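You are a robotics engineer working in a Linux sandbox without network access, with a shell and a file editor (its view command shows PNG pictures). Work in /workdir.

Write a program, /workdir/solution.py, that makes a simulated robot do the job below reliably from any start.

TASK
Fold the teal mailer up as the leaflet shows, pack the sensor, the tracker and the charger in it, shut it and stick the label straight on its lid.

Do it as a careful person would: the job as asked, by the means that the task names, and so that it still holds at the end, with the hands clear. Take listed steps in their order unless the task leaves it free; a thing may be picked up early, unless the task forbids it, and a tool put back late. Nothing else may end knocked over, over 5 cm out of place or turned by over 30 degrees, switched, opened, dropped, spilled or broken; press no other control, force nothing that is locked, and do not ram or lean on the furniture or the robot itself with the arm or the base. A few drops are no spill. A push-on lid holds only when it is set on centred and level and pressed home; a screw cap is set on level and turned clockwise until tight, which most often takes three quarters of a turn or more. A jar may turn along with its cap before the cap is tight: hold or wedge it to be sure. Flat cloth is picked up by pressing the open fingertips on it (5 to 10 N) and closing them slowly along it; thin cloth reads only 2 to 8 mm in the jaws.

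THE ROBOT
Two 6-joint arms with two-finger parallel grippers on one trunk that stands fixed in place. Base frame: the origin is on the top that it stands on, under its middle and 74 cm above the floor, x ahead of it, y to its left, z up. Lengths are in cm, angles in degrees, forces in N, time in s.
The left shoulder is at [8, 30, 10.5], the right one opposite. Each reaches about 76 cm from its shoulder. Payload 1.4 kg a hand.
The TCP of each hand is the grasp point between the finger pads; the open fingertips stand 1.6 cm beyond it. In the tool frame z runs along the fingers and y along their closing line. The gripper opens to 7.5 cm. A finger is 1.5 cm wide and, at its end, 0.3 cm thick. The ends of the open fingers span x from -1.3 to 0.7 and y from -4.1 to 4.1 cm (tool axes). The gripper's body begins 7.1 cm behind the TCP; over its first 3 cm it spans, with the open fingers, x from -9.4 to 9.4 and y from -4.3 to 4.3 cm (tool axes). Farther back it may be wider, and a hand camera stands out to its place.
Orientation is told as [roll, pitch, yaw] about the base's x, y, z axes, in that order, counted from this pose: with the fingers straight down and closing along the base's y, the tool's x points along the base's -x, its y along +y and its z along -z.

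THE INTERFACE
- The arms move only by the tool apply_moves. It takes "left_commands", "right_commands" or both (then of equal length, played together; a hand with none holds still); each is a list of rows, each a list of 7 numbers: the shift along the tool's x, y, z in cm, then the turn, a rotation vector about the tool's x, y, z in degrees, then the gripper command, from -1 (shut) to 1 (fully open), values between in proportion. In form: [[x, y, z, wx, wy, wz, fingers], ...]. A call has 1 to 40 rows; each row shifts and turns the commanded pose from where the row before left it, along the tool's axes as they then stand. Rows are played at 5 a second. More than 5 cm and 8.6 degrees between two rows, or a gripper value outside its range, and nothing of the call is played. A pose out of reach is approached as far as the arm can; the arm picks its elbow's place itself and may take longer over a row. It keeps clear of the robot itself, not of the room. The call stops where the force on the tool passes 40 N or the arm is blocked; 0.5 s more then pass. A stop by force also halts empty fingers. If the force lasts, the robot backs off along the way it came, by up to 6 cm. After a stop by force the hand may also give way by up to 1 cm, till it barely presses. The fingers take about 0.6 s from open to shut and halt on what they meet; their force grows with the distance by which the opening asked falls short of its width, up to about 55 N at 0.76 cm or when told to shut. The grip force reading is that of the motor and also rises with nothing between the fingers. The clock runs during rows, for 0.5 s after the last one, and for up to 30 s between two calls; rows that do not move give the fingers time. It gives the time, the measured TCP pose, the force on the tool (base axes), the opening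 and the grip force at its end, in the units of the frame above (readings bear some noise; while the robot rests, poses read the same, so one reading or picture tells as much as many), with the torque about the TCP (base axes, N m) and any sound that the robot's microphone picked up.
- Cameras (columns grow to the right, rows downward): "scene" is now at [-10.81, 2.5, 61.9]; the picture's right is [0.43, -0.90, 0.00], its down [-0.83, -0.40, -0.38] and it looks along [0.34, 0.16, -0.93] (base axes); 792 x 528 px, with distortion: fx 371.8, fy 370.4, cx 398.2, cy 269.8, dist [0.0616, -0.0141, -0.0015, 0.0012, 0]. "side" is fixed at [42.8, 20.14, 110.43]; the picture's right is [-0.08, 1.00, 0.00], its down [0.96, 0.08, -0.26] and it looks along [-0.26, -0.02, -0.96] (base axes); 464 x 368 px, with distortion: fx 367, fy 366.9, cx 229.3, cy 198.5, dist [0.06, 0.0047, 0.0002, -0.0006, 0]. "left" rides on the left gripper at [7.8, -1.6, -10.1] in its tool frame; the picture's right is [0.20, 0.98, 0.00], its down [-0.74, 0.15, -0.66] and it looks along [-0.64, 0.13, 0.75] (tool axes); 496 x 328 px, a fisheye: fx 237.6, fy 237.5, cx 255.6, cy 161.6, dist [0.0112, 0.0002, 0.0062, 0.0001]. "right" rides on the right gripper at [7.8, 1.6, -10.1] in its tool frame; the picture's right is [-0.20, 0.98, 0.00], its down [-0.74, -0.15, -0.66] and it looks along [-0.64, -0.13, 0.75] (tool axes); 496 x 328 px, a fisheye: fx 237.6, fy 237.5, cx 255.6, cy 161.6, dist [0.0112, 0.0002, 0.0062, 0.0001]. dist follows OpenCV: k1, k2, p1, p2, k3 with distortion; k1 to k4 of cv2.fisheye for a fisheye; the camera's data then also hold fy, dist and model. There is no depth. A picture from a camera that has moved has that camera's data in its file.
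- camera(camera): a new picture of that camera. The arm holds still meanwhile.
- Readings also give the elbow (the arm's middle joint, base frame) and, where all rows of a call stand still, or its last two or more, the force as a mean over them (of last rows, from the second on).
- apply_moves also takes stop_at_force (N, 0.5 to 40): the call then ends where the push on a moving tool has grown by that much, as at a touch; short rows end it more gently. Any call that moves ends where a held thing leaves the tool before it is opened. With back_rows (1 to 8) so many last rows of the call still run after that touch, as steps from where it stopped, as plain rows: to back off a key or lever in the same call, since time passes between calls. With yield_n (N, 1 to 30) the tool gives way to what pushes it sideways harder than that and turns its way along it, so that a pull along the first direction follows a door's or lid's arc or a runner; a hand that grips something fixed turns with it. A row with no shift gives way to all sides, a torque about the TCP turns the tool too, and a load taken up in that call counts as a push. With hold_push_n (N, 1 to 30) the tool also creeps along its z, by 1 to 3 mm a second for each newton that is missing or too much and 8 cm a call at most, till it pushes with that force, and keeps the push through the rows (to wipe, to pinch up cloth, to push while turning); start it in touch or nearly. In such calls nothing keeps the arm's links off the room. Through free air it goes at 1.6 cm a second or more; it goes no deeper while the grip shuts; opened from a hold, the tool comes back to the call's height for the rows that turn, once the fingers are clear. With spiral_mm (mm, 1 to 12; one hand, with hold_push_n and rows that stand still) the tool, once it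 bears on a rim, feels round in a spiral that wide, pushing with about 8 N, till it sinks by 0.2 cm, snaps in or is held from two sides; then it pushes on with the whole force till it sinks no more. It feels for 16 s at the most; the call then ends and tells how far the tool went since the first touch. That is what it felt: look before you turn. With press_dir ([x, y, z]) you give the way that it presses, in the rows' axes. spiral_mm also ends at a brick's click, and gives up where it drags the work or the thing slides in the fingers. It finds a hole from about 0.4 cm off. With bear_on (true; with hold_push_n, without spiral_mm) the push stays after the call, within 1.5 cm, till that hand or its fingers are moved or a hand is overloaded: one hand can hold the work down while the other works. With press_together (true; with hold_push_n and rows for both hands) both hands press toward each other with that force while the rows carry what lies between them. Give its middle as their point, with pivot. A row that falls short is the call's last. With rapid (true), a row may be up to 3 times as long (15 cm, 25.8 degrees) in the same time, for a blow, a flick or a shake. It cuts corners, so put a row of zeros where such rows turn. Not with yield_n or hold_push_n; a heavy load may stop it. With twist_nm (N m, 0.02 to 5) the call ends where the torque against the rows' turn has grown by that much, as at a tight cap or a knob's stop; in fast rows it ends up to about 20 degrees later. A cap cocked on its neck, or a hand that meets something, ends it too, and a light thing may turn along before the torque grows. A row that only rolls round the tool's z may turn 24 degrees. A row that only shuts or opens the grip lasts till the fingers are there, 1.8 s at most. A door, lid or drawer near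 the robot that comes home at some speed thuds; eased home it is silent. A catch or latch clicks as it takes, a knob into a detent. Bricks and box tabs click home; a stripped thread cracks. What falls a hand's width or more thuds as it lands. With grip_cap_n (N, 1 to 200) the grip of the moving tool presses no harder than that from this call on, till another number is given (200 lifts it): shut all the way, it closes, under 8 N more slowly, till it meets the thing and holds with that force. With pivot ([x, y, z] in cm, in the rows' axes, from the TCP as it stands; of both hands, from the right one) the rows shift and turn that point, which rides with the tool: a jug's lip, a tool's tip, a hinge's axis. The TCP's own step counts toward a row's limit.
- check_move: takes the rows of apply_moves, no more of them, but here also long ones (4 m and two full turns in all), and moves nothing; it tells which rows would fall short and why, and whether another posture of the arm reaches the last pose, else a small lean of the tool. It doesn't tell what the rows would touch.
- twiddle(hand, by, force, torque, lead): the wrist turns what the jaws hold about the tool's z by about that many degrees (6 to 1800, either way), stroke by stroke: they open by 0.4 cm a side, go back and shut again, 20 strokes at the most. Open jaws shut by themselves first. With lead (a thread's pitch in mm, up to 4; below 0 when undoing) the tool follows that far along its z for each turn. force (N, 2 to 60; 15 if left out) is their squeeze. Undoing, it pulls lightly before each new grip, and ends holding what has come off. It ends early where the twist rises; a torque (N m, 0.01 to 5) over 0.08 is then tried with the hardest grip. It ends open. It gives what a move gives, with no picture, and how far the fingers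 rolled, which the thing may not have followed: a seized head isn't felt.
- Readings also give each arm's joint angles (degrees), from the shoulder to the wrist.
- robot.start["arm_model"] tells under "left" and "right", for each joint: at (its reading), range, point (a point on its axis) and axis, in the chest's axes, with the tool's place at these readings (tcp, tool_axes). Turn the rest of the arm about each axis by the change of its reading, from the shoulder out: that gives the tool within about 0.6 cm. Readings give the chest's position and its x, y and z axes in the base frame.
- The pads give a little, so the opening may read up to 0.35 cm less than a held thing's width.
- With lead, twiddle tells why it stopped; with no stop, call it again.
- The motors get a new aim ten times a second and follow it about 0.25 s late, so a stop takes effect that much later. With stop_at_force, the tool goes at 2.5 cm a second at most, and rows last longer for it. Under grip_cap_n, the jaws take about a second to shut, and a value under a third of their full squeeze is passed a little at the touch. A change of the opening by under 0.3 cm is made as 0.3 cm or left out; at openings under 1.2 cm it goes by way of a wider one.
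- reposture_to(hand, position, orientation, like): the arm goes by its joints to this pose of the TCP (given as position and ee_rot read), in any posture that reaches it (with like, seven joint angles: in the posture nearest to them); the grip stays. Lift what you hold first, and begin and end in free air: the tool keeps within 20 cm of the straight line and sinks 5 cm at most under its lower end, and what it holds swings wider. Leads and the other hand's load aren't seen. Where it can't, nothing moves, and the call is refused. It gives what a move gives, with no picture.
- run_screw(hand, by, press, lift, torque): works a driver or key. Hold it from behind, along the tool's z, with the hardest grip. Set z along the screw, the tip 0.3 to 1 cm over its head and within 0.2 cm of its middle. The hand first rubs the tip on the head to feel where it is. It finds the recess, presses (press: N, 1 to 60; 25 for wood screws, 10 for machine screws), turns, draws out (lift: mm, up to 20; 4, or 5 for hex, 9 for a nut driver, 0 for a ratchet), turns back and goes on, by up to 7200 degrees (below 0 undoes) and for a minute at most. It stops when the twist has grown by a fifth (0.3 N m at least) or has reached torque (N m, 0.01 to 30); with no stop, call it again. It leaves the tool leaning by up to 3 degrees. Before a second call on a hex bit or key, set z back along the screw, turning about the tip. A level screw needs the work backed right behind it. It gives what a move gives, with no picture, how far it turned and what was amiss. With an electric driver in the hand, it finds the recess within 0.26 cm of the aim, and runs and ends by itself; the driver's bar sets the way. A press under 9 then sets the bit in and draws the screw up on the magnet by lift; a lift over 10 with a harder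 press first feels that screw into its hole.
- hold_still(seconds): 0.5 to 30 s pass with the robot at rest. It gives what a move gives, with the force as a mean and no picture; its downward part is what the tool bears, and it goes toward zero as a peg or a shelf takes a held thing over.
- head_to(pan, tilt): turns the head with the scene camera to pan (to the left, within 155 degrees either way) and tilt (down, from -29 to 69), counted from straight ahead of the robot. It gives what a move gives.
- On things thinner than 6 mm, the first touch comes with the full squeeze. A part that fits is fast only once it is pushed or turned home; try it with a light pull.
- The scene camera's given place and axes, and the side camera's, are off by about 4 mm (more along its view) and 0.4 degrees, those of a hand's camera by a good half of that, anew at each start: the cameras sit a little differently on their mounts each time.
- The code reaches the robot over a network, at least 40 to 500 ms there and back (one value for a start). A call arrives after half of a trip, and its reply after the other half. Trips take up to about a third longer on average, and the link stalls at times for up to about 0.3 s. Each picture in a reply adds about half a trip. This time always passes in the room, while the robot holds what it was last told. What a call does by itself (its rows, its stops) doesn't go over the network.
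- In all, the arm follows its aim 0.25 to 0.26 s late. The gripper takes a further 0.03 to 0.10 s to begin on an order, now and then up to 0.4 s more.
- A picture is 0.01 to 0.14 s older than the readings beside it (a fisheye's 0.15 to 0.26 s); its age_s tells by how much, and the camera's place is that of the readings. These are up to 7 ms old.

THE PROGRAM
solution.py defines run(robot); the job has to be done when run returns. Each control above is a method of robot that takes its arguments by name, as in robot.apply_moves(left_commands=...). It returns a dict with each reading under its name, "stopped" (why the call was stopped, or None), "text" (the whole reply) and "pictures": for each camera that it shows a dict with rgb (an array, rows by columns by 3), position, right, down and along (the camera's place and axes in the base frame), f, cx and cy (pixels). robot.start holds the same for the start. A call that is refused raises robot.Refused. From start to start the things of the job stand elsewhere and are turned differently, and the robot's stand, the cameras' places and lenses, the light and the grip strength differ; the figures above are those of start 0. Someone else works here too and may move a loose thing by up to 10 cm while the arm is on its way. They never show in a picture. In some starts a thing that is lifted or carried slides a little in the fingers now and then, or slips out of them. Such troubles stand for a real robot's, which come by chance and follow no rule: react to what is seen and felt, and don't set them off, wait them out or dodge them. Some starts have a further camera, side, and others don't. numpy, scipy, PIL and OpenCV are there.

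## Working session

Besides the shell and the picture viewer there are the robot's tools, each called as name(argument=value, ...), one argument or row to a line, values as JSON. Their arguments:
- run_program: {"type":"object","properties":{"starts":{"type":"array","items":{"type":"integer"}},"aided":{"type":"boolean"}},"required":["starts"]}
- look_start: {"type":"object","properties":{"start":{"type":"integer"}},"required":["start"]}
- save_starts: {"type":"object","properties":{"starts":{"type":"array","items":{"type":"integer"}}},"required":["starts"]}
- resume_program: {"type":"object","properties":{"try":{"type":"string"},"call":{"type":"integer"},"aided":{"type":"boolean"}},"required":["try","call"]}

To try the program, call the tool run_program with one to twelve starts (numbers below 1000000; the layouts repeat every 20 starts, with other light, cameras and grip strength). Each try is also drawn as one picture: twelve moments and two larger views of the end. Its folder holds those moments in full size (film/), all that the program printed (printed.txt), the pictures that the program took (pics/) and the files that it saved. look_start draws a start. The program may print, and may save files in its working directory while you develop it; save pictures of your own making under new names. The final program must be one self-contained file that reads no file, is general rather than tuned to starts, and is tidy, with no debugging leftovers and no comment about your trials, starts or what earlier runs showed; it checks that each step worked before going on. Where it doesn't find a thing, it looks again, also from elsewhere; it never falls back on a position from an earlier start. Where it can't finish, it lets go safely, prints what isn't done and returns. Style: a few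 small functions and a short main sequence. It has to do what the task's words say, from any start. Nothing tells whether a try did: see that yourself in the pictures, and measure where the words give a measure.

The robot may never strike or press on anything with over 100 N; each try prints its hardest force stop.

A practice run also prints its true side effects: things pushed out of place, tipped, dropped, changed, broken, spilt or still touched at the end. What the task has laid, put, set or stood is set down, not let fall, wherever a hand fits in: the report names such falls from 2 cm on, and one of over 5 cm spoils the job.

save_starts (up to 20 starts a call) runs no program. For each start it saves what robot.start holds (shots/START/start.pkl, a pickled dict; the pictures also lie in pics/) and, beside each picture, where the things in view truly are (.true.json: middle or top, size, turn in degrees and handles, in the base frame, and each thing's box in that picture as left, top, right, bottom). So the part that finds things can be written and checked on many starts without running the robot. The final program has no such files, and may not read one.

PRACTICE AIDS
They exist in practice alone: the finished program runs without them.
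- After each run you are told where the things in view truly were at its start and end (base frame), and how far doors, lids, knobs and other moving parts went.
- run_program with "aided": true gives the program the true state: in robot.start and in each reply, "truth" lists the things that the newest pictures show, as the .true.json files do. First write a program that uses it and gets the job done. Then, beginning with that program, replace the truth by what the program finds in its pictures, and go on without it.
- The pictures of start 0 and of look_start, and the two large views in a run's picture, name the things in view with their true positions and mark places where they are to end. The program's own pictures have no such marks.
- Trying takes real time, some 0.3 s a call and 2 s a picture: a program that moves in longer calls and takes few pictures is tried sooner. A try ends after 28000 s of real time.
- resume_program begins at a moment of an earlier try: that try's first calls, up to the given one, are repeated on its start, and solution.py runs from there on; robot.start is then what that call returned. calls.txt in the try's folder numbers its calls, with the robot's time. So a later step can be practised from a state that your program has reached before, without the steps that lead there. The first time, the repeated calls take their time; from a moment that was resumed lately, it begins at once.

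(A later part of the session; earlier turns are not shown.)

```bash
cd /workdir/dev; cat label.py; cat main.py
```

```text
from pack import *

LID_TOP, FEEDER_TOP = 6.45, 7.5


def label_axes(slope, skew, twist=0.0):
    """Hand axes in the label's frame for a pinch that bends its end up by slope and sideways by twist."""
    return spin(np.radians([twist, -slope, 0])) @ pointing(way(180 + skew, 0), -way(90 + skew, 0))


def label_on_feeder(job, arm=None):
    label = find_thing("label", job.plan((10, 52), 26, FEEDER_TOP, arm))
    job.compare_thing("label", label, arm)  # DEV
    return label


def find_label(job):
    """The label on its feeder, with u toward the end that juts out; the left arm first leans out of the way."""
    for spot, heading, arm in (((52, 14, 16), -20, None), ((45, 5, 24), -35, None), ((24, 38, 19), 60, job.left)):
        job.travel({job.left: Aim(spot, hand(heading, 30), OPEN)})
        label = label_on_feeder(job, arm)
        if label:
            label = Frame(label.x, label.y, wrapped(label.yaw, 180))
            job.feeder = np.array([label.at((u, v, z)) for u in np.linspace(-10, 1.8, 7) for v in np.linspace(-6, 6, 7) for z in (2, 5, FEEDER_TOP)])
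            return label
    raise Stuck("the label is not to be seen")


def scoop(label, slope, skew, twist):
    """Aims that bring one finger under the label's jutting end, bend that up and close on it."""
    R, wide = label_axes(slope, skew, twist), max(3.8, (0.7 + 1.4 * np.sin(np.radians(slope))) / np.cos(np.radians(slope)))

    def lifted(share, gap):
        tip = (1.6, -skew / 60, FEEDER_TOP) + 2.65 * way(0, -share * slope) - 1.55 * way(0, -slope)
        return label.aim(tip, R, gap, finger=-Z)

    under = lifted(0, wide + 1).but(by=min(0, slope / 45 - 1.3) * Z)
    return [under.but(by=label.axes @ (2.5, 0, 1)), under.but(by=label.axes @ (2, 0, 0)), under,
            lifted(0.35, 0.79 * wide), lifted(0.7, 2), lifted(1, 1), lifted(1, 0)]


def choose_grip(arm, label):
    """The flattest and straightest pinch that the arm reaches, and its path up to where the label hangs free."""
    grips = [(slope, skew, twist) for slope in range(15, 71, 5) for skew in range(-45, 31, 15) for twist in (0, 10, -10)]
    for slope, skew, twist in sorted(grips, key=lambda grip: grip[0] + 0.5 * abs(grip[1]) + 3 * abs(grip[2])):
        path = scoop(label, slope, skew, twist)
        if arm.reaches(path[::2], 0.4) and arm.posture(path[2])[0][4] < np.radians(163):
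            with suppress(Stuck):
                return (slope, skew, twist), path + first_reached(arm, (
                    [label.aim((u, -skew / 60, 13.5), label_axes(steep, skew + by, twist))]
                    for u in (3, 5, 7, 10) for by in (0, -15, -30, -50) for steep in (slope + 10, 50, 60, 40)), 0.4)
    raise Stuck("the label is out of reach")


def take_label(job):
    """Peel the label off and show it to the head camera; tells the pinch's skew and where the label lies in it."""
    arm, seen = job.left, find_label(job)
    (slope, skew, twist), path = choose_grip(arm, seen)
    print(slope, skew, twist)  # DEV
    job.travel({arm: path[0]})
    job.move({arm: path[1]}, rest=1)
    job.settle([arm])
    job.move({arm: path[2:7]}, 2, rest=4)
    local(job, seen, arm)  # DEV
    job.move({arm: path[7]}, 4)
    shown = Frame(job.edge - 3, job.box.y + 5, job.box.yaw + 180)
    job.travel({arm: shown.aim((0, 0, 16), label_axes(30, skew))})
    plan = job.plan((shown.x + 3, shown.y), 14, 13)
    plan.hide_dark()
    held = find_held_label(plan, arm.pose()[0], shown.axes @ turn(Y, -30))
    job.compare_held(plan, shown)  # DEV
    if held is None and label_on_feeder(job):
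        raise Stuck("the label has stayed on the feeder")
    behind, aside, askew = (1.2, skew / 45, twist * np.sin(np.radians(slope))) if held is None else held
    return skew - askew * (1 if abs(askew) > 4 else 0.5), behind, aside


def lay_label(job):
    """Touch the label's far end down, roll the rest on, and hold it with the other hand while the fingers slide off."""
    (arm, presser), (skew, behind, aside) = job.arms, take_label(job)
    goal = Frame(*job.box.at((0, 1.8, 0))[:2], job.box.yaw + 180)

    def lay(chord, above=0.0):
        return goal.aim((-4.25, -aside, LID_TOP + above) + (8.5 - behind) * way(0, -chord), label_axes(30, skew))

    job.move({arm: lay(50, 1.5)}, 10, rest=1)
    job.settle([arm])
    job.move({arm: [lay(chord) for chord in (50, 42, 36, 29, 22, 15, 8)]}, 4, rest=1)
    press = goal.aim((-2, 0, LID_TOP), hand(-20, 40), 3)
    job.travel({presser: press.but(by=4 * Z)})
    job.move({presser: [press, press.but(force=-6 * Z)]}, 6, rest=1)
    local(job, goal, arm, presser)  # DEV
    job.move({arm: arm.aim.but(gap=0.8)}, rest=2)
    job.move({arm: arm.aim.but(by=goal.axes @ (3.5, 0, 0))}, 3, rest=1)
    job.lift(arm)
    job.lift(presser, by=4)


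def label_on_lid(job):
    label = find_thing("label", job.plan((job.box.x, job.box.y), 16, LID_TOP))
    job.compare_thing("label", label, None)  # DEV
    return label


def stick_label(job):
    """Lay the label on the lid and dab it down from its middle to both ends."""
    job.insist(lambda: lay_label(job), lambda: label_on_lid(job), "the label is not on the lid")
    arm, label = job.right, label_on_lid(job)
    label = Frame(label.x, label.y, job.box.yaw + wrapped(label.yaw - job.box.yaw, 180))
    dabs = [label.aim((u, 0, LID_TOP), hand(180, 15), 3) for u in (0, 1.2, 2.4, 3.6, -1.2, -2.4, -3.6)]
    job.travel({arm: dabs[0].but(by=3 * Z)})
    for dab in dabs:
        above, pressed = dab.but(by=1.2 * Z), dab.but(force=-7 * Z)
        job.move({arm: [above, above, dab, pressed, pressed, pressed, pressed]}, 6)
        local(job, label, arm)  # DEV
        job.move({arm: [dab, above]}, 6)
    job.lift(arm, by=4)
    job.aside()
    job.look()
    label = label_on_lid(job)
    if not label or abs(wrapped(label.yaw - job.box.yaw, 180)) > 7:
        raise Stuck("the label does not lie straight on the lid")
from label import *

STEPS = [(survey, "finding the mailer"), (clear_table, "making room"), (raise_walls, "raising the front and back walls"),
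         (fold_ears, "turning the ears in"), (roll_sides, "locking the side walls"), (fold_flaps, "creasing the lid's flaps"),
         (pack, "packing the sensor, the tracker and the charger"), (shut, "shutting the lid"), (stick_label, "sticking the label on")]


def run(robot):
    job = Job(robot)
    for done, (step, _) in enumerate(STEPS):
        try:
            step(job)
        except (Stuck, robot.Refused) as why:
            print(f"Stopped: {why}. Not done: {'; '.join(what for _, what in STEPS[done:])}.")
            with suppress(Stuck, robot.Refused):
                job.let_go()
                job.aside()
            return
    print("The mailer is folded, packed, shut and labelled.")
```

```bash
cd /workdir/dev; cat core.py
```

```text
import re
from contextlib import suppress

import cv2
import numpy as np
from scipy.ndimage import map_coordinates
from scipy.optimize import least_squares
from scipy.spatial import cKDTree
from scipy.spatial.transform import Rotation

X, Y, Z = np.eye(3)
DOWN = np.diag([-1.0, 1.0, -1.0])
TIP = np.array([-0.15, 0.0, 1.6])
JOINTS = [0, 1, 3, 4, 5, 6]
STIFFNESS = np.array([80.0, 80.0, 80.0, 10.0, 10.0, 10.0])
FRICTION = np.radians([0.45, 0.85, 0.95, 0.8, 0.85, 0.8])
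SAG = np.radians([0, 0.003, 0.008, 0.04, 0.075, 0.02])
OPEN = 7.5
HULL = np.array([(x, y * s, z) for s in (-1, 1) for x, y, z in
                 [(9.4, 2.9, -11.3), (9.4, 2.9, -14.1), (-9.4, 4.3, -7.2), (0.8, 4.3, -7.2), (-7.7, 3.3, -19.0)]])
BALLS = np.array([(8.0, 1.7, -12.8, 1.9), (3.4, 1.0, -11.7, 1.7), (-4.3, 0, -12.0, 3.0), (-4.3, 0, -16.3, 3.1),
                  (-6.5, 0, -20.4, 3.8)] + [(x, y, -8.2, 1.7) for x in (-8.5, -4.3, 0.0) for y in (-4.6, 0, 4.6)])
FINGER = np.array([(0, 0, -0.8, 0.9), (-0.7, 0, -2.6, 1.4), (-2.0, 0, -4.5, 2.3)])
LINKS = np.maximum(0, 1 - np.abs(np.r_[4, np.linspace(3, 1, 15), 0][:, None] - np.arange(6)))
UPPER_ARM = 8
MAST = np.array([(0, 0, 0), (-10.8, 0, 62)])


class Stuck(Exception):
    """A step could not be done."""


def unit(v):
    v = np.asarray(v, float)
    return v / np.linalg.norm(v)


def spin(w):
    return cv2.Rodrigues(np.asarray(w, float))[0]


def turn(axis, degrees):
    return spin(unit(axis) * np.radians(degrees))


def turn_of(R):
    return cv2.Rodrigues(R)[0].ravel()


def off_segment(points, a, b):
    share = np.clip(np.sum((points - a) * (b - a), -1) / np.sum((b - a) ** 2, -1), 0, 1)
    return np.linalg.norm(points - a - share[..., None] * (b - a), axis=-1)


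def hand(yaw, tilt=0.0, roll=0.0):
    """Tool axes: heading, fingers tilted toward the heading, then leaned to its left."""
    return turn(Z, yaw) @ turn(X, roll) @ turn(Y, -tilt) @ DOWN


def pointing(along, camera):
    """Tool axes with the fingers along one direction and the camera's side toward another."""
    z = unit(along)
    y = unit(np.cross(z, camera))
    return np.c_[np.cross(y, z), y, z]


class Aim:
    """Where the fingertips should be, with the opening and the force they should exert."""

    def __init__(self, p, R, gap=0.0, force=(0, 0, 0)):
        self.p, self.R, self.gap, self.force = np.asarray(p, float), R, gap, np.asarray(force, float)

    def but(self, by=(0, 0, 0), **changes):
        fields = {"p": self.p + by, "R": self.R, "gap": self.gap, "force": self.force}
        return Aim(**{**fields, **changes})

    def toward(self, other, t):
        R = spin(turn_of(other.R @ self.R.T) * t) @ self.R
        return Aim(self.p + (other.p - self.p) * t, R, self.gap + (other.gap - self.gap) * t,
                   self.force + (other.force - self.force) * t)


class Arm:
    """Kinematics of one arm, with the joint zero errors and the friction of its soft joints."""

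    def __init__(self, start, name):
        model, chest = start["arm_model"][name], np.array([0.0, 0.0, 10.5])
        self.name, self.side = name, 1 if name == "left" else -1
        self.home = np.radians(model["at"])[JOINTS]
        self.limits = np.radians(model["range"])[JOINTS]
        self.points = np.array(model["point"])[JOINTS] + chest
        self.axes = np.array([unit(model["axis"][j]) for j in JOINTS])
        self.crosses = np.cross(np.eye(3), self.axes[:, None])
        self.tool = Rotation.from_matrix(np.array(model["tool_axes"]).T).as_matrix()
        self.tip = np.array(model["tcp"]) + chest + self.tool @ TIP
        self.zero, self.mount, self.base = np.zeros(6), np.zeros(6), np.zeros(3)
        self.trim = np.zeros(6)
        self.way = np.zeros(6)
        self.read(start)
        self.resync()

    def chain(self, q):
        """Fingertip, tool axes, joint places and joint axes for one set of joint angles or a stack of them."""
        R, t, points, axes = np.eye(3), np.zeros(3), [], []
        for point, axis, cross, angle in zip(self.points, self.axes, self.crosses, np.moveaxis(q - self.home, -1, 0)):
            turned = R @ (np.eye(3) + np.multiply.outer(np.sin(angle), cross) + np.multiply.outer(1 - np.cos(angle), cross @ cross))
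            t, R = t + (R - turned) @ point, turned
            points.append(R @ point + t)
            axes.append(R @ axis)
        return R @ self.tip + t, R @ self.tool, np.stack(points, -2), np.stack(axes, -2)

    def forward(self, q):
        p, R, points, axes = self.chain(q)
        return p, R, np.vstack([np.cross(axes, p - points).T, 15 * axes.T])

    def balls(self, q, gap=0.0):
        """Centres and radii of balls that fill the hand and, after these, the arm from its wrist to its foot."""
        p, R, points, _ = self.chain(q)
        held = np.vstack([BALLS * (1, -self.side, 1, 1), FINGER + (0, gap / 2, 0, 0), FINGER - (0, gap / 2, 0, 0)])
        centres = [p[..., None, :] + held[:, :3] @ np.swapaxes(R, -1, -2), LINKS @ points]
        return np.concatenate(centres, -2), np.r_[held[:, 3], np.full(len(LINKS), 4.5)]

    def body(self):
        """Balls that cover the whole arm as it stands, with its foot and plate."""
        centres, radii = self.balls(self.bent(), self.gap)
        return np.vstack([centres, self.points[0] * (1, 1, 0) + [-7 * Y, Z, 7 * Y]]), np.r_[radii, 3, 4.5, 3]

    def clearance(self, q):
        """How far the hand keeps from its own arm and from the mast."""
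        (centres, radii), points = self.balls(q), self.chain(q)[2][..., None, :]
        centres, radii, foot = centres[..., :-len(LINKS), :], radii[:-len(LINKS)], self.points[0]
        gaps = [off_segment(centres, foot - 10 * Z, foot + 5.5 * Z) - 5, off_segment(centres, points[..., 1, :, :], points[..., 2, :, :]) - 4.8,
                off_segment(centres, *MAST) - 3.3, np.linalg.norm(centres + 3 * Z, axis=-1) - 7.5]
        return (np.min(gaps, 0) - radii).min(-1)

    def inverse(self, p, R, q, margin=0.0):
        low, high = (self.limits + self.zero[:, None] + np.radians([margin, -margin])).T
        for _ in range(60):
            at, axes, jacobian = self.forward(q)
            error = np.r_[p - at, 15 * turn_of(R @ axes.T)]
            if np.linalg.norm(error) < 0.005:
                break
            weight = np.array([1, 1, 1, 0.3, 0.3, 0.3])
            free = np.ones(6)
            for _ in range(2):
                J = jacobian * weight[:, None] * free
                step = J.T @ np.linalg.solve(J @ J.T + 0.05 * np.eye(6), error * weight)
                free = free * ~(((q <= low) & (step < 0)) | ((q >= high) & (step > 0)))
            if np.abs(step).max() < 1e-4:
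                break
            q = np.clip(q + step * min(1, 0.3 / np.abs(step).max()), low, high)
        return q, np.linalg.norm(error)

    def read(self, reply):
        self.q = np.radians(reply[self.name + "_joint angles"])[JOINTS]
        R = Rotation.from_euler("xyz", reply[self.name + "_ee_rot"], degrees=True).as_matrix() @ DOWN
        self.told = (np.array(reply[self.name + "_position"]) + R @ TIP, R)
        self.gap = reply[self.name + "_gripper_width"]
        self.force = np.array(reply[self.name + "_ft_force"])  # DEV

    def sag(self, q):
        """How far the weight of the hand bends each joint beyond what its motor reads."""
        _, R, jacobian = self.forward(q)
        return -SAG * (jacobian[2] + np.cross(-11 * R[:, 2], Z) @ jacobian[3:] / 15)

    def bent(self):
        return self.q + self.zero + self.sag(self.q)

    def pose(self):
        p, R, _ = self.forward(self.bent())
        return p + self.base, R

    def solve(self, aim, margin=1.5):
        return self.inverse(aim.p - self.base, aim.R, self.goal, margin)

    def posture(self, aim, margin=3.0):
        """Joint angles for an aim, wherever the arm is now, and by how much they miss it."""
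        seed = self.home.copy()
        seed[0] = self.axes[0, 2] * np.arctan2(*(aim.p - 12 * aim.R[:, 2] - self.points[0])[1::-1])
        seed[5] -= self.axes[5] @ self.tool[:, 2] * turn_of(aim.R.T @ self.forward(seed)[1])[2]
        return self.inverse(aim.p - self.base, aim.R, seed, margin)

    def room(self, aim):
        """The hand's clearance at an aim; there is none if it does not get there or meets the table."""
        q, miss = self.posture(aim)
        return -np.inf if miss > 0.1 or (aim.p + HULL @ aim.R.T)[:, 2].min() < 0.7 else self.clearance(q)

    def reaches(self, aims, room=0.7):
        return all(self.room(aim) > room for aim in aims)

    def swing(self, aim, obstacles):
        """Joint angles on the way to an aim, by three way points that are bred until the path keeps clear."""
        end, gap, tree, dice = self.posture(aim)[0], max(aim.gap, self.gap), cKDTree(obstacles), np.random.default_rng(0)

        def paths(vias, count):
            knots = np.linspace(self.goal, end, 5) + np.pad(vias, ((0, 0), (1, 1), (0, 0)))
            blend = np.maximum(0, 1 - np.abs(np.linspace(0, 4, count + 1)[:, None] - np.arange(5)))
            return np.clip(blend @ knots, *(self.limits + self.zero[:, None] + np.radians([3, -3])).T)

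        def costs(qs):
            centres, radii = self.balls(qs, gap)
            centres, radii = centres[..., :-UPPER_ARM, :] + self.base, radii[:-UPPER_ARM]
            rooms = np.min([tree.query(centres, distance_upper_bound=8)[0], centres[..., 2], centres[..., 0] + 8], 0) - radii
            moved = np.linalg.norm(np.gradient(centres, axis=1), axis=-1)
            crowded = (np.maximum(0, 3.5 - rooms) ** 3 * moved).sum(-1) + 5 * np.maximum(0, 3 - self.clearance(qs)) ** 3 * moved.mean(-1)
            return crowded.sum(1) + 8 * np.linalg.norm(np.diff(qs, axis=1), axis=-1).sum(1)

        high = self.posture(Aim((42, 30 * self.side, 30), hand(0, 40)))[0]
        bulge = (high - np.linspace(self.goal, end, 5)[1:4]) * (0, 1, 1, 1, 1, 0)
        vias = np.multiply.outer(np.linspace(0, 1.2, 7), bulge)
        for spread in np.geomspace(0.25, 0.04, 9):
            best = vias[np.argsort(costs(paths(vias, 32)))[:4]]
            vias = np.vstack([best, np.repeat(best, 9, 0) + dice.normal(0, spread, (36, 3, 6)) * (dice.random((36, 3, 6)) < 0.4)])
        return paths(best[:1], 4 * int(np.degrees(np.abs(end - self.goal).max()) / 24 + 2))[0, 1:]

    def resync(self):
        self.sent, self.goal = self.told, self.bent()
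        self.aim = Aim(*self.pose(), gap=self.aim.gap if hasattr(self, "aim") else OPEN)

    def command(self, aim):
        """The pose to send so that the hand comes to lie at the aim and exerts its force."""
        goal, _ = self.solve(aim)
        self.worst = max(getattr(self, 'worst', 0), self.solve(aim)[1])  # DEV
        self.way = np.clip(self.way + (goal - self.goal) / np.radians(0.15), -1, 1)
        self.goal, self.aim = goal, aim
        load = self.forward(goal)[2][:3].T @ aim.force / 100 / STIFFNESS
        q = goal - self.zero - self.sag(goal) + self.way * FRICTION + self.trim + load
        return self.forward(np.clip(q, *(self.limits + np.radians([0.3, -0.3])).T))[:2]

    def row(self, pose, share):
        """The row that takes the command by this share of its way to the pose."""
        (p0, R0), (p1, R1) = self.sent, pose
        R = R0 @ spin(turn_of(R0.T @ R1) * share)
        self.sent = (p0 - R0 @ TIP) * (1 - share) + (p1 - R1 @ TIP) * share + R @ TIP, R
        return row_between((p0, R0), self.sent, self.aim.gap)


def row_between(a, b, gap):
    shift = a[1].T @ (b[0] - b[1] @ TIP - a[0]) + TIP
    return np.r_[shift, np.degrees(turn_of(a[1].T @ b[1])), np.clip(2 * gap / OPEN - 1, -1, 1)].tolist()


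def steps(a, b, stride, swing):
    return int(np.ceil(max(1e-6, np.linalg.norm(a[0] - b[0]) / stride, np.degrees(np.linalg.norm(turn_of(a[1].T @ b[1]))) / swing)))


class Rig:
    """Both arms and their motion."""

    def __init__(self, robot):
        self.robot, self.clicks = robot, 0
        self.arms = self.left, self.right = Arm(robot.start, "left"), Arm(robot.start, "right")

    def obstacles(self):
        """Points that a swinging hand keeps away from."""
        return np.linspace(*MAST, 30)

    def note(self, reply):
        """Take in a reply's readings, and tell why the call was cut short, if it was."""
        self.clicks += str(reply.get("heard")).count("click")
        short = " ".join(f"{name}: {reply[name]}" for name in reply if "out of reach" in name)
        for arm in self.arms:
            arm.read(reply)
            if reply["stopped"] or f"{arm.name} hand" in short:
                arm.resync()
        return reply["stopped"] or short

    def wait(self, seconds):
        self.note(self.robot.hold_still(seconds=seconds))

    def recover(self):
        """After a call that broke off, tell each arm to stay where it stands."""
        reply = self.robot.hold_still(seconds=0.5)
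        for arm in self.arms:
            position, orientation, like = (reply[f"{arm.name}_{reading}"] for reading in ("position", "ee_rot", "joint angles"))
            with suppress(self.robot.Refused):
                self.robot.reposture_to(hand=arm.name, position=position, orientation=orientation, like=like)
            arm.read(reply)
            arm.resync()

    def play(self, ticks):
        """Send the arms through these aims, a row or more for each; tells how many were begun, and what cut it."""
        rows = []
        for count, tick in enumerate(ticks, 1):
            poses = {arm: arm.command(aim) for arm, aim in tick.items()}
            for left in range(max(steps(arm.sent, pose, 4.6, 8.5) for arm, pose in poses.items()), 0, -1):
                rows.append((count, {arm: (arm.row(pose, 1 / left), arm.sent, arm.goal, arm.aim) for arm, pose in poses.items()}))
        for arm in ticks[0]:  # DEV
            if arm.worst > 0.3: print('     ? IK', arm.name, round(arm.worst, 1), np.degrees(arm.goal).round())  # DEV
            arm.worst = 0  # DEV
        for first in range(0, len(rows), 40):
            chunk = rows[first:first + 40]
            try:
                reply = self.robot.apply_moves(**{f"{arm.name}_commands": [row[arm][0] for _, row in chunk] for arm in ticks[0]})
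            except self.robot.Refused as why:
                print('  REFUSED', why, [(a.name, np.round([row[a][0] for _, row in chunk], 2).tolist()) for a in ticks[0]])  # DEV
                self.recover()
                off = [sum(np.linalg.norm(arm.aim.p - state[3].p) for arm, state in states.items()) for _, states in chunk]
                return chunk[np.argmin(off)][0], f"the call broke off: {why}"
            last = re.search(r"row (\d+)", reply["stopped"] or " ".join(reply[name] for name in reply if "out of reach" in name))
            begun, states = chunk[min(int(last[1]), len(chunk)) - 1 if last else -1]
            for arm, state in states.items():
                _, arm.sent, arm.goal, arm.aim = state
            cut = self.note(reply)
            if cut:
                return begun, cut
        return len(ticks), None

    def move(self, paths, speed=15.0, rest=0):
        """Lead each arm through its list of aims, in step with the other, at speed cm/s."""
        paths = {arm: [arm.aim] + (path if isinstance(path, list) else [path]) for arm, path in paths.items()}
        pressing = {arm: arm.aim for arm in self.arms if arm.aim.force.any()}
        ticks = []
        for k in range(1, max(map(len, paths.values()))):
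            legs = {arm: (path[min(k - 1, len(path) - 1)], path[min(k, len(path) - 1)]) for arm, path in paths.items()}
            count = max(steps((a.p, a.R), (b.p, b.R), speed / 5, 7.0) for a, b in legs.values())
            ticks += [{arm: a.toward(b, i / count) for arm, (a, b) in legs.items()} for i in range(1, count + 1)]
        ticks += ticks[-1:] * rest
        for cuts in range(9):
            begun, cut = self.play(ticks)
            if not cut or ("out of reach" in cut and begun == len(ticks)):
                return
            if not re.search("left the tool|out of reach|broke off", cut):
                break
            ticks = [{**pressing, **tick} for tick in ticks[min(begun + cuts // 3, len(ticks) - 1):]]
        raise Stuck(f"the arm was held up ({cut})")

    def travel(self, aims, tolerance=0.5):
        """Swing the arms by their joints to these aims."""
        others = [centres + radii[:, None] * way for centres, radii in (arm.body() for arm in self.arms if arm not in aims) for way in (X, Y, Z, -X, -Y, -Z)]
        swings = {arm: arm.swing(aim, np.vstack([self.obstacles(), *others])) for arm, aim in aims.items()}
        self.move({arm: [Aim(p + arm.base, R, aims[arm].gap) for p, R, _ in map(arm.forward, qs)] for arm, qs in swings.items()}, 20, 1)
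        self.settle(list(aims), tolerance, 2)

    def allows(self, arm, aim):
        """Whether the robot's own guard lets the hand come down to an aim and stray a little about it."""
        strays = [aim.but(by=by) for by in (7 * Z, -0.5 * Z, X, Y, -X, -Y)]
        qs = [*np.linspace(arm.goal, arm.posture(strays[0])[0], 7)[1:-1], *(arm.posture(stray)[0] for stray in strays)]
        poses = [arm.sent] + [arm.forward(q - arm.zero - arm.sag(q))[:2] for q in qs]
        rows = [row_between(a, b, aim.gap) for a, b in zip(poses, poses[1:])]
        short = re.search(r"short: row ([\d, ]+)", self.robot.check_move(**{f"{arm.name}_commands": rows})["text"])
        return not short or int(short[1].split(",")[-1]) <= 5

    def guide(self, arm, aims, speed=8.0, drift=(0, 0, 0)):
        """Go through the aims one by one, making up for the lag, but not where the hand presses hard."""
        for aim in aims:
            self.move({arm: aim.but(by=drift)}, speed)
            lag = aim.p - arm.pose()[0]
            if np.linalg.norm(aim.force) > 7:
                lag -= unit(aim.force) * (unit(aim.force) @ lag)
            drift = np.clip(drift + 0.7 * lag, -2.5, 2.5)
        return drift

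    def settle(self, arms, tolerance=0.2, tries=3):
        """In free air, trim the commands until the joints stand at their goals."""
        for _ in range(tries):
            off = [arm for arm in arms if np.linalg.norm(arm.forward(arm.bent())[0] - arm.forward(arm.goal)[0]) > tolerance]
            if not off:
                return
            for arm in off:
                error = arm.goal - arm.bent()
                short = (error * arm.way > 0) | (np.abs(error) < np.radians(0.15))
                arm.trim = np.clip(arm.trim + np.where(short, error, 0.5 * error), -0.02, 0.02)
                arm.way = np.where(short, arm.way, np.sign(error))
            self.move({arm: arm.aim for arm in off}, rest=1)

    def lift(self, *arms, by=8.0, gap=None):
        """Take the force off and go straight up."""
        loose = {arm: arm.aim.but(force=(0, 0, 0), gap=arm.aim.gap if gap is None else gap) for arm in arms}
        self.move({arm: [aim, aim, aim.but(by=by * Z)] for arm, aim in loose.items()})

    def aside(self, *arms):
        """Take the hands out of the way and out of the picture."""
        for _ in range(3):
            aims = {arm: Aim((33, 34 * arm.side, 13), hand(0, 10), arm.aim.gap) for arm in arms or self.arms}
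            aims = {arm: aim for arm, aim in aims.items() if np.linalg.norm(arm.aim.p - aim.p) > 1}
            if not aims:
                return
            with suppress(Stuck):
                self.travel(aims, np.inf)

    def let_go(self):
        """Set down what a hand carries, loosen the grips and draw back from the work."""
        for arm in self.arms:
            here = Aim(*arm.pose(), arm.aim.gap)
            if arm.gap > arm.aim.gap + 3:
                here = here.but(p=(*here.p[:2], 0.7))
            loose = here.but(gap=min(OPEN, arm.gap + 2))
            back = loose.but(by=-3 * loose.R[:, 2])
            if here.p[2] < 12.5 or arm.aim.force.any():
                with suppress(Stuck):
                    self.move({arm: [here, loose, loose, loose, back, back.but(by=max(2, 10 - back.p[2]) * Z)]}, speed=8)
```

```bash
cd /workdir/dev; cat job.py steps.py fold.py
```

```text
from find import *

SURVEY = [(((25, 19, 11), (-85, 25, 0)), ((25, 2, 11), (90, 25, 0))),
          (((35, 17, 7), (-100, 30, -10)), ((34, 0, 8), (105, 35, 20))),
          (((36, 14, 10), (-120, 20, 15)), ((37, -2, 12), (125, 25, 0))),
          (((22, 22, 10), (-75, 5, 0)), ((15, 3, 12), (90, 20, -10)))]


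class Job(Rig):
    """The robot with its eyes, and what it knows of the table and the mailer."""

    def __init__(self, robot):
        super().__init__(robot)
        self.scene_error, self.edge, self.box, self.feeder = np.zeros(6), None, None, np.zeros((0, 3))
        self.folds, self.captive = {}, set()

    def obstacles(self):
        return np.vstack([super().obstacles(), self.feeder, *([surface(self.box, self.folds)] if self.box else [])])

    def picture(self, name):
        return View(self.robot.camera(camera=name)["pictures"][name])

    def view(self, arm=None):
        """A new picture from the head or from a hand, with the camera's true place."""
        view = self.picture(arm.name if arm else "scene")
        view.place, view.axes = hand_camera(arm, view, arm.q) if arm else shifted(view.place, view.axes, self.scene_error)
        return view

    def plan(self, middle, reach, level=0.0, arm=None):
        plan = Plan(self.view(arm), middle, reach, level, 0.15 if arm else 0.2)
        for balls in (self.left.body(), self.right.body(), (np.linspace(*MAST, 20)[:8], np.full(8, 3.5))):
            plan.hide(*balls)
        return plan

    def glimpse(self, loose):
        plan = self.plan((self.box.x, self.box.y), 36)
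        plan.hide_dark()
        found = find_mailer(plan, self.box, self.folds, loose)
        self.compare(found, plan, loose)  # DEV
        return found

    def look(self):
        """Find where the mailer lies and how its loose creases stand."""
        for pan in (0, 15, -15):
            if pan:
                self.aside()
                self.note(self.robot.head_to(pan=pan, tilt=66))
            found = self.glimpse([name for name in self.folds if name not in self.captive])
            if pan:
                self.note(self.robot.head_to(pan=0, tilt=69))
            if found:
                self.box, self.folds = found[0], {**self.folds, **found[1]}
                return
        raise Stuck("the mailer is not to be seen")

    def hover(self, aims):
        """Swing the hands to these aims over the mailer, and make sure that it still lies there."""
        self.travel(aims)
        found = self.glimpse([])
        if found and self.box.differs(found[0], 1.8, 10):
            raise Stuck("the mailer has been moved")

    def find(self, name):
        """Search the table for a thing: from the head, then from over the table with a hand."""
        for spot in (None, (24, -16, 19), (14, -14, 19), (30, -32, 19)):
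            if spot:
                self.travel({self.right: Aim(spot, hand(60, 30), OPEN)})
            thing = find_thing(name, self.plan((17, -8), 38, SIZES[name][2], spot and self.right))
            self.compare_thing(name, thing, spot and self.right)  # DEV
            if thing:
                return thing
        raise Stuck(f"the {name} is not to be seen")

    def insist(self, act, done, failure, tries=3):
        """Act, clear the hands and look, until the outcome is as it should be."""
        for _ in range(tries):
            try:
                act()
            except Stuck as why:
                print(f"Starting this step again: {why}.")
                self.let_go()
                failed = True
            else:
                failed = False
            self.aside()
            self.look()
            if not failed and done():
                return
        raise Stuck(failure)


def first_reached(arm, choices, room=0.7):
    for path in choices:
        if arm.reaches(path, room):
            return path
    raise Stuck(f"the {arm.name} hand cannot reach its place")


def survey(job):
    """Learn the errors of arms and cameras from the flat blank, and find the table's edge."""
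    job.note(job.robot.head_to(pan=0, tilt=69))
    for _ in range(3):
        scene, shots = job.picture("scene"), []
        pose = find_flat(scene)
        if pose is None:
            job.aside()
            continue
        for pair in SURVEY:
            job.move({arm: Aim(p, hand(*angles), OPEN) for arm, (p, angles) in zip(job.arms, pair)}, rest=2)
            shots += [(arm, job.picture(arm.name), arm.q) for arm in job.arms]
        job.aside()
        fit, misses = calibrate(job.arms, scene, shots, pose)
        for arm in job.arms:
            arm.resync()
        job.scene_error, job.box = fit[3:9], Frame(*fit[:3])
        job.look()
        print(fit[:9], fit[9:15], fit[24:30], np.mean(np.abs(misses) < 0.008))  # DEV
        if not job.box.differs(Frame(*fit[:3]), 0.6, 2) and np.mean(np.abs(misses) < 0.008) > 0.5:
            job.edge = find_edge(job.view())
            return
    raise Stuck("the flat mailer could not be made out")
from job import *

PLOUGH = [(-32, 6, -1, 33, 20), (-28, 6, -1.5, 33, 20), (-27, 6, 0, 32, 20), (-25.5, 5.5, 4, 20, 25), (-23, 5, 9, 10, 30), (-21, 5, 11, 8, 30),
          (-18, 4, 12.5, 8, 30), (-16, 4, 12, 8, 30), (-14.5, 4, 9.5, 8, 30), (-12.5, 4, 5.5, 12, 25), (-10.5, 3, 3, 18, 20)]
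ROLL = [(4.3, 20.5, 1, 38), (3.5, 19, 4.5, 42), (2, 16.5, 7.5, 52), (1, 13, 9.3, 65), (-0.3, 10, 9.3, 80), (-0.7, 7.5, 8.5, 90, 2),
        (-0.7, 5.8, 7.8, 90, 5), (-0.7, 5, 6.5, 90, 7.5), (-0.7, 5, 4.8, 90, 7.5),
        (-1, 5.6, 3.3, 90, 6), (-1, 7, 2.2, 90, 3.6)]
RAKE = [(-11.2, 17.5, 9, OPEN), (-11.2, 11.8, 3, OPEN), (-10.2, 11.8, 3, OPEN), (-8.2, 13, 3, OPEN), (-6, 12.9, 3.5, 4)]
CREEP = 11


def close_on_card(job, arm, path):
    job.move({arm: path}, 8, rest=3)
    print('    pinch', arm.gap)  # DEV
    if not 0.08 < arm.gap < 1:
        raise Stuck("the card is not between the fingers")


def pinch(job, arm, grip, gap, come):
    """Come in to this grip on a sheet of card and close on it."""
    job.hover({arm: grip.but(by=come, gap=gap)})
    job.move({arm: grip.but(gap=gap)}, 10, rest=1)
    job.settle([arm], 0.3, 2)
    close_on_card(job, arm, [grip])


def drag(job, arm, press, shift):
    """Press on what lies under this aim and slide it along."""
    push = 2.5 * unit(shift) - 6 * Z
    job.move({arm: [press.but(by=1.5 * Z), press, press.but(force=-6 * Z), press.but(force=push), press.but(by=shift, force=push)]}, 6, rest=1)
    show(job, arm)  # DEV
    job.lift(arm)


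def slide_to_edge(job):
    """Slide the flat blank until its front wall juts out over the table's edge."""
    def wanted():
        box = job.box
        return np.array([job.edge - 7 + 0.06 * abs(box.yaw) - box.x, 14 + 0.15 * max(box.yaw, 0) - box.y, 0])

    def slide():
        arm, shift = job.right, wanted() * min(1.65, 16 / np.linalg.norm(wanted()))
        ahead = Aim(job.box.at((-5, 0, 0.3)) + 4 * unit(shift), hand(70, 15), 4.5)
        above, press, _ = first_reached(arm, ([aim.but(by=6 * Z), aim, aim.but(by=shift)] for y in (0, 3, 6, 9) for aim in [ahead.but(by=-y * Y)]), 2)
        job.hover({arm: above})
        drag(job, arm, press, shift)
        job.box = Frame(*(job.box.at((0, 0, 0)) + 0.6 * shift)[:2], job.box.yaw)

    def there():
        return abs(wanted()[0]) < 1 and abs(wanted()[1]) < 4

    if not there():
        job.insist(slide, there, "the blank would not slide to the table's edge", tries=5)


def carry(job, stations):
    """Pinch the front wall and carry the mailer through as many of these stations as one grip allows."""
    def on_wall(box, v, R, lift):
        return box.aim((5.65, v, 3.0 + lift), R)

    def progress(arm, v, R):
        aims = [on_wall(job.box, v, R, 5)] + [on_wall(station, v, R, lift) for station in stations]
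        return next((k for k, aim in enumerate(aims) if not arm.reaches([aim])), len(aims)) - 1

    lift = 3.0 if len(stations) > 3 else 1.0
    arms = [job.left if stations[-1].yaw > 0 else job.right] if job.captive else [job.right, job.left]
    grips = [(arm, v, hand(heading, tilt)) for v in (0, 3, -3) for tilt in (10, 0, 20, -10, -20, 30) for heading in (90, -90) for arm in arms]
    count, (arm, v, R) = max(((progress(*grip), grip) for grip in grips), key=lambda choice: choice[0])
    if count < 1:
        raise Stuck("no hand can carry the mailer on")
    print('grip', arm.name, v, R[:, 2], count, len(stations))  # DEV
    pinch(job, arm, on_wall(job.box, v, R, 0), 5.5, 6 * Z)
    job.move({arm: [on_wall(station, v, R, lift) for station in [job.box] + stations[:count]]}, 10)
    job.box = stations[count - 1]
    job.move({arm: on_wall(job.box, v, R, 0.6)}, 5, rest=1)
    job.settle([arm], 0.25, 2)
    job.move({arm: on_wall(job.box, v, R, 0)}, 3, rest=1)
    show(job, arm)  # DEV
    job.lift(arm, by=6, gap=4)


def place_box(job, setback, y, yaw, slack=1.0):
    """Bring the mailer to this pose, its middle setback from the table's edge; a flat lid is swung wide of the arm's foot."""
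    goal = Frame(job.edge - setback, y, yaw)

    def move_on():
        by = wrapped(yaw - job.box.yaw)
        wide = 0 if "lid" in job.folds else 4 * min(1, abs(by) / 100)
        carry(job, [Frame(job.box.x + t * (goal.x - job.box.x) + wide * np.sin(np.pi * t), job.box.y + t * (y - job.box.y), job.box.yaw + t * by)
                    for t in np.linspace(0, 1, int(abs(by) / 18) + 2)[1:]])

    def there():
        return abs(job.box.x - goal.x) < slack and not job.box.differs(goal, 2 * slack, 5 * slack)

    if not there():
        job.insist(move_on, there, "the mailer could not be put in place", tries=5)


def overbend(job, arm, box, hinge, aims, angle):
    """Push a wall through these aims, ever harder, until it leans in by the angle, and hold it there while the card gives."""
    drift = np.zeros(3)
    trace = []  # DEV
    for aim in aims:
        drift = job.guide(arm, [aim], drift=drift)
        p, R = arm.pose()
        u, _, z = box.local(p + R[:, 1] * np.sign(R[:, 1] @ box.axes[:, 0]) * aim.gap / 2) - (hinge, 0, 0.6)
        trace += [f"{np.degrees(np.arctan2(z, u * np.sign(hinge))):.0f}/{np.hypot(u, z):.1f}"]  # DEV
        if np.degrees(np.arctan2(z, u * np.sign(hinge))) > angle:
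            break
    job.wait(CREEP)
    print('    arc', *trace); local(job, box, arm)  # DEV


def raise_front(job):
    """Hold the floor down, hook a finger under the front wall and push that far past upright, to where it springs back from."""
    slide_to_edge(job)
    side = 1 if job.box.yaw > 1 else -1
    box, (pusher, holder) = job.box.on(side), job.arms[::side]

    def arc(angle, push=0, radius=4.5, off=0.5, inward=0):
        out, up, firm = way(0, -angle), way(0, -angle - 90), np.clip((angle - 105) / 25, 0, 1)
        R = hand(-84 - 6 * firm, 45 - 13 * firm, -35 + 3 * firm)
        return box.aim((5.65, 3, 0.3) + radius * out - off * up, R, 4, push * up - inward * out, finger=X)

    hold, = first_reached(holder, ([box.aim((-6, -1, 0.3), hand(90 + by, 35), OPEN)] for by in (0, 15, 30)))
    job.hover({holder: hold.but(by=7 * Z), pusher: arc(0, 0, 8.8, -7)})
    job.move({holder: hold.but(by=2 * Z), pusher: arc(0, 0, 8.8, -2)})
    job.move({holder: [hold, hold.but(force=-18 * Z)], pusher: arc(-11, 0, 8.3)}, 8)
    job.folds.update({"front": 90, ("front ear", 1): -25, ("front ear", -1): -25})
    job.move({pusher: arc(-16, 0, 5)}, 7, rest=2)
    local(job, box, pusher)  # DEV
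    job.move({pusher: [arc(0, 1, 4.8, inward=1), arc(15, 3, 4.8, inward=1), arc(30, 3), arc(45, 3), arc(60, 3)]}, 7)
    local(job, box, pusher)  # DEV
    knots = [(70, 3), (85, 3), (100, 3.5), (112, 4), (124, 5), (133, 8), (140, 12)] + [(146, push) for push in (15, 17, 19, 21, 23)]
    overbend(job, pusher, box, 5.65, [arc(angle, push, off=0.35) for angle, push in knots], 148)
    job.move({pusher: [arc(135, 5), arc(120, 2), arc(105, 1), arc(90), arc(70)]}, 8)
    job.lift(pusher, holder, by=6)


def raise_back(job):
    """Hold the floor down, plough in under the lid and push the back wall far past upright."""
    place_box(job, 4.5, -2, -100)
    box, (pusher, holder) = job.box, job.arms

    def plough(u, v, z, dip, heading, force=(0, 0, 0)):
        return box.aim((u, v, z), pointing(way(heading, dip), -Y), force=force)

    def arc(angle, push, dip, off=0.5):
        out, up = way(180, -angle), way(180, -angle - 90)
        return plough(*((-5.65, 1, 0.15) + 5.4 * out - off * up), dip, 5, push * up)

    hold, behind = box.aim((2.4, -1, 0.3), pointing(way(180, 79), -Y)), [plough(-26, 3, 5, 35, 15), plough(-16, 3, 5, 35, 5)]
    flat = job.folds.get("back", 0) < 55
    job.hover({holder: hold.but(by=10 * Z), pusher: plough(-33, 6, 5, 33, 20)})
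    job.move({holder: [hold.but(by=2 * Z), hold, hold.but(force=-20 * Z)]}, 8)
    job.folds.update({"back": 88, "lid": -40, ("back ear", 1): -35, ("back ear", -1): -35})
    job.move({pusher: [plough(*knot) for knot in PLOUGH] if flat else behind}, 8)
    knots = [(35, 1, 20), (45, 2, 22), (60, 3, 25), (80, 4, 28), (100, 5, 31), (120, 6, 34), (135, 10, 35, 0.3), (146, 15, 35, 0.3)]
    knots += [(155, push, 35, 0.3) for push in (18, 20, 22, 23, 24, 24)]
    overbend(job, pusher, box, -5.65, [arc(*knot) for knot in knots[0 if flat else 3:]], 166)
    job.move({pusher: [arc(130, 4, 35), arc(105, 1, 35), arc(85, 0, 35)] + behind[::-1]}, 8)
    job.lift(holder)


def raise_walls(job):
    job.insist(lambda: raise_front(job), lambda: job.folds["front"] > 83, "the front wall does not stand", tries=5)
    job.insist(lambda: raise_back(job), lambda: job.folds["back"] > 85, "the back wall does not stand", tries=4)


def crease(job, arm, grip, angles):
    """Turn a pinched flap from the first angle to the second, hold it while the card gives, and ease it back to the third."""
    job.move({arm: [grip(angle) for angle in np.linspace(angles[0], angles[1], 9)]}, 8)
    show(job, arm); truth(job)  # DEV
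    job.wait(CREEP)
    job.move({arm: [grip(angle) for angle in np.linspace(angles[1], angles[2], 5)]}, 8, rest=1)


def fold_ear(job, box, arm, end):
    """Pinch the front (end 1) or back (end -1) ear and turn it in; a back ear is first raked out from under the lid."""
    def grip(angle, gap=0.0):
        heading = 90 + end * angle
        R = hand(heading - 180, 22) if end > 0 else hand(heading, 6)
        return box.aim((end * 5.65, 9.48, 4.2) + 3.4 * way(heading, 0), R, gap)

    name = ("front ear" if end > 0 else "back ear", box.side)
    start = max(job.folds[name], -30 if end > 0 else 25)
    path = [grip(start, 5.5).but(by=5 * Z), grip(start, 5.5)]
    if job.folds[name] < 25 and end < 0:
        path = [box.aim(p, hand(90, -30), gap, finger=-X) for *p, gap in RAKE]
    job.travel({arm: path[0]})
    job.move({arm: path[1]}, rest=1)
    close_on_card(job, arm, path[2:] + [grip(start, 2.5), grip(start)])
    job.folds[name] = 90
    crease(job, arm, grip, (start, 157, 95))
    job.lift(arm, by=5, gap=3.5)


def fold_ears(job):
    place_box(job, 2.3, 0, 0)
    for side in (1, -1):
        def unfolded():
            return [end for end, name in ((-1, "back ear"), (1, "front ear")) if job.folds[name, side] < 78]

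        def fold_both():
            place_box(job, 2.3, 0, 0, slack=1.7)
            box, (worker, holder) = job.box.on(side), job.arms[::side]
            hold = box.aim((-1, -16, 0.3), hand(90, 35), 5)
            job.hover({holder: hold.but(by=6 * Z)})
            job.move({holder: [hold, hold.but(force=-14 * Z)]}, 8)
            for end in unfolded():
                fold_ear(job, box, worker, end)
            job.lift(holder)

        job.insist(fold_both, lambda: not unfolded(), "an ear does not stay in")


def roll_side(job, side):
    """Lift a side flap from below, lay it over the ears and squeeze its tabs into the floor."""
    juts_out = job.box.on(side).at((4, 23, 0))[0] > job.edge + 0.2
    place_box(job, 2, 0, -2 * side, slack=1.6 if juts_out else 0.6)
    box, (worker, holder) = job.box.on(side), job.arms[::side]

    def at(u, v, z, dip, gap=0.0):
        return box.aim((u, v, z), pointing(way(-90, dip), -X), gap, finger=-Y)

    hold, rolled = box.aim((-0.5, -4.5, 0.3), pointing(way(90, 68), -Y), 4), job.folds.get(("top", side), 0) > 60
    job.hover({holder: hold.but(by=10 * Z), worker: at(-0.7, 5, 10, 90, OPEN) if rolled else at(4.8, 27, 6, 50)})
    job.move({holder: [hold.but(by=2 * Z), hold, hold.but(force=-14 * Z)]}, 8)
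    job.folds.update({("outer", side): 90, ("top", side): 88, ("inner", side): 92})
    if not rolled:
        job.move({worker: at(4.8, 26, 1, 42)})
        job.settle([worker])
        job.move({worker: [at(4.8, 25.5, -2.2, 38), at(4.8, 21, -2.2, 38)]}, 8)
    drift = job.guide(worker, [at(*knot) for knot in ROLL[7 if rolled else 0:]], 6)
    job.move({holder: hold.but(force=-6 * Z)})
    seated = False
    for height, gap in ((2.8, 0.88), (4.4, 0.8), (2.6, 0.78), (4.4, 0.94), (2.8, 0.85), (3.6, 0.72)):
        height, gap = (4.6, 0.9) if seated else (height, gap)
        grip = at(0, 8.6, height, 90, 1.8).but(by=drift * Z)
        job.move({worker: grip}, 4, rest=1)
        job.move({worker: [grip.but(gap=gap)] * 4 + [grip.but(by=-0.5 * Z, gap=gap), grip.but(by=-1.2 * Z, gap=gap, force=-19 * Z)]}, 2, rest=2)
        local(job, box, worker); truth(job)  # DEV
        job.move({worker: grip.but(p=worker.pose()[0], gap=gap)})
        job.move({worker: worker.aim.but(gap=1.8)}, rest=1)
        if seated:
            break
        seated = job.clicks >= 2
    job.lift(worker, gap=3)
    job.lift(holder)


def roll_sides(job):
    for side in (1, -1):
        job.clicks = 0
        job.insist(lambda: roll_side(job, side), lambda: job.clicks >= 2 and job.folds["outer", side] > 80, "a side wall has not locked")
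        square = {**{(name, side): 90 for name in HALF_PANELS if name != "wing"}, "front": 90, "back": 90}
        job.folds.update(square)
        job.captive.update(square)
from core import *


def wrapped(degrees, period=360):
    return (degrees + period / 2) % period - period / 2


class Frame:
    """A thing's axes on the table: u to its front, v to the side that is worked on (the left if side is 1), z up."""

    def __init__(self, x, y, yaw, side=1):
        self.x, self.y, self.yaw, self.side = x, y, yaw, side
        self.axes = turn(Z, yaw) * [1, side, 1]

    def on(self, side):
        return Frame(self.x, self.y, self.yaw, side)

    def at(self, p):
        return self.axes @ p + [self.x, self.y, 0]

    def local(self, p):
        return self.axes.T @ (p - self.at((0, 0, 0)))

    def differs(self, other, distance, degrees):
        return np.hypot(self.x - other.x, self.y - other.y) > distance or abs(wrapped(self.yaw - other.yaw)) > degrees

    def aim(self, p, R, gap=0.0, force=(0, 0, 0), finger=None):
        """An aim told in this frame; with finger, p is the tip of the finger that lies that way."""
        if finger is not None:
            p = p - np.sign(R[:, 1] @ finger) * R[:, 1] * gap / 2
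        return Aim(self.at(p), self.axes @ R * [1, self.side, 1], gap, self.axes @ force)


def way(heading, dip):
    """A direction by its heading and its angle below the level."""
    heading, dip = np.radians([heading, dip])
    return np.array([np.cos(heading) * np.cos(dip), np.sin(heading) * np.cos(dip), -np.sin(dip)])


HALF_PANELS = {
    "outer": ("floor", [(5.65, 9.82), (5.65, 16.12), (-5.65, 16.12), (-5.65, 9.82)]),
    "top": ("outer", [(5.5, 16.12), (5.35, 16.8), (-5.35, 16.8), (-5.5, 16.12)]),
    "inner": ("top", [(5.35, 16.8), (5.05, 23.0), (-5.05, 23.0), (-5.35, 16.8)]),
    "front ear": ("front", [(11.75, 9.48), (11.7, 12.2), (10.25, 14.6), (5.9, 14.6), (5.9, 9.48)]),
    "back ear": ("back", [(-5.9, 9.48), (-5.9, 14.6), (-10.25, 14.6), (-11.7, 12.2), (-11.75, 9.48)]),
    "wing": ("lid", [(-11.95, 8.65), (-12.3, 9.6), (-13, 11), (-14.6, 12.6), (-16.9, 14.1), (-20.4, 14.1), (-22.25, 8.65)])}
PANELS = {
    "floor": (None, [(5.65, 9.82), (-5.65, 9.82), (-5.65, -9.82), (5.65, -9.82)]),
    "front": ("floor", [(5.65, -9.48), (11.93, -9.48), (11.93, -1.3), (11.0, 0), (11.93, 1.3), (11.93, 9.48), (5.65, 9.48)]),
    "back": ("floor", [(-5.65, 9.48), (-11.95, 9.48), (-11.95, -9.48), (-5.65, -9.48)]),
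    "lid": ("back", [(-11.95, 8.65), (-23, 8.65), (-23, -8.65), (-11.95, -8.65)]),
    "tuck": ("lid", [(-23, 8.3), (-26.6, 8.3), (-27.6, 8), (-28.35, 7.3), (-28.65, 6.3),
                     (-28.65, -6.3), (-28.35, -7.3), (-27.6, -8), (-26.6, -8.3), (-23, -8.3)]),
    **{(name, side): ((parent, side) if parent in HALF_PANELS else parent, [(u, v * side) for u, v in outline[::side]])
       for side in (1, -1) for name, (parent, outline) in HALF_PANELS.items()}}


def panels(box, folds):
    """Corners and normal of each panel, with every crease folded up by its angle in folds."""
    placed, shapes = {None: (box.on(1).axes, box.at((0, 0, 0)))}, {}
    for name, (parent, outline) in PANELS.items():
        (R, t), corners = placed[parent], np.c_[outline, np.full(len(outline), 0.15)]
        fold = turn(corners[0] - corners[-1], folds.get(name, 0))
        R, t = placed[name] = R @ fold, t + R @ (corners[0] - fold @ corners[0])
        shapes[name] = corners @ R.T + t, R[:, 2]
    return shapes


def surface(box, folds):
    """Points along the edges of all panels and across them."""
    edges = [(a, b, corners.mean(0)) for corners, _ in panels(box, folds).values() for a, b in zip(corners, np.roll(corners, 1, 0))]
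    return np.vstack([middle + share * (np.linspace(a, b, int(share * np.linalg.norm(a - b) / 1.5) + 2) - middle)
                      for a, b, middle in edges for share in (1, 0.7, 0.4, 0.1)])
```

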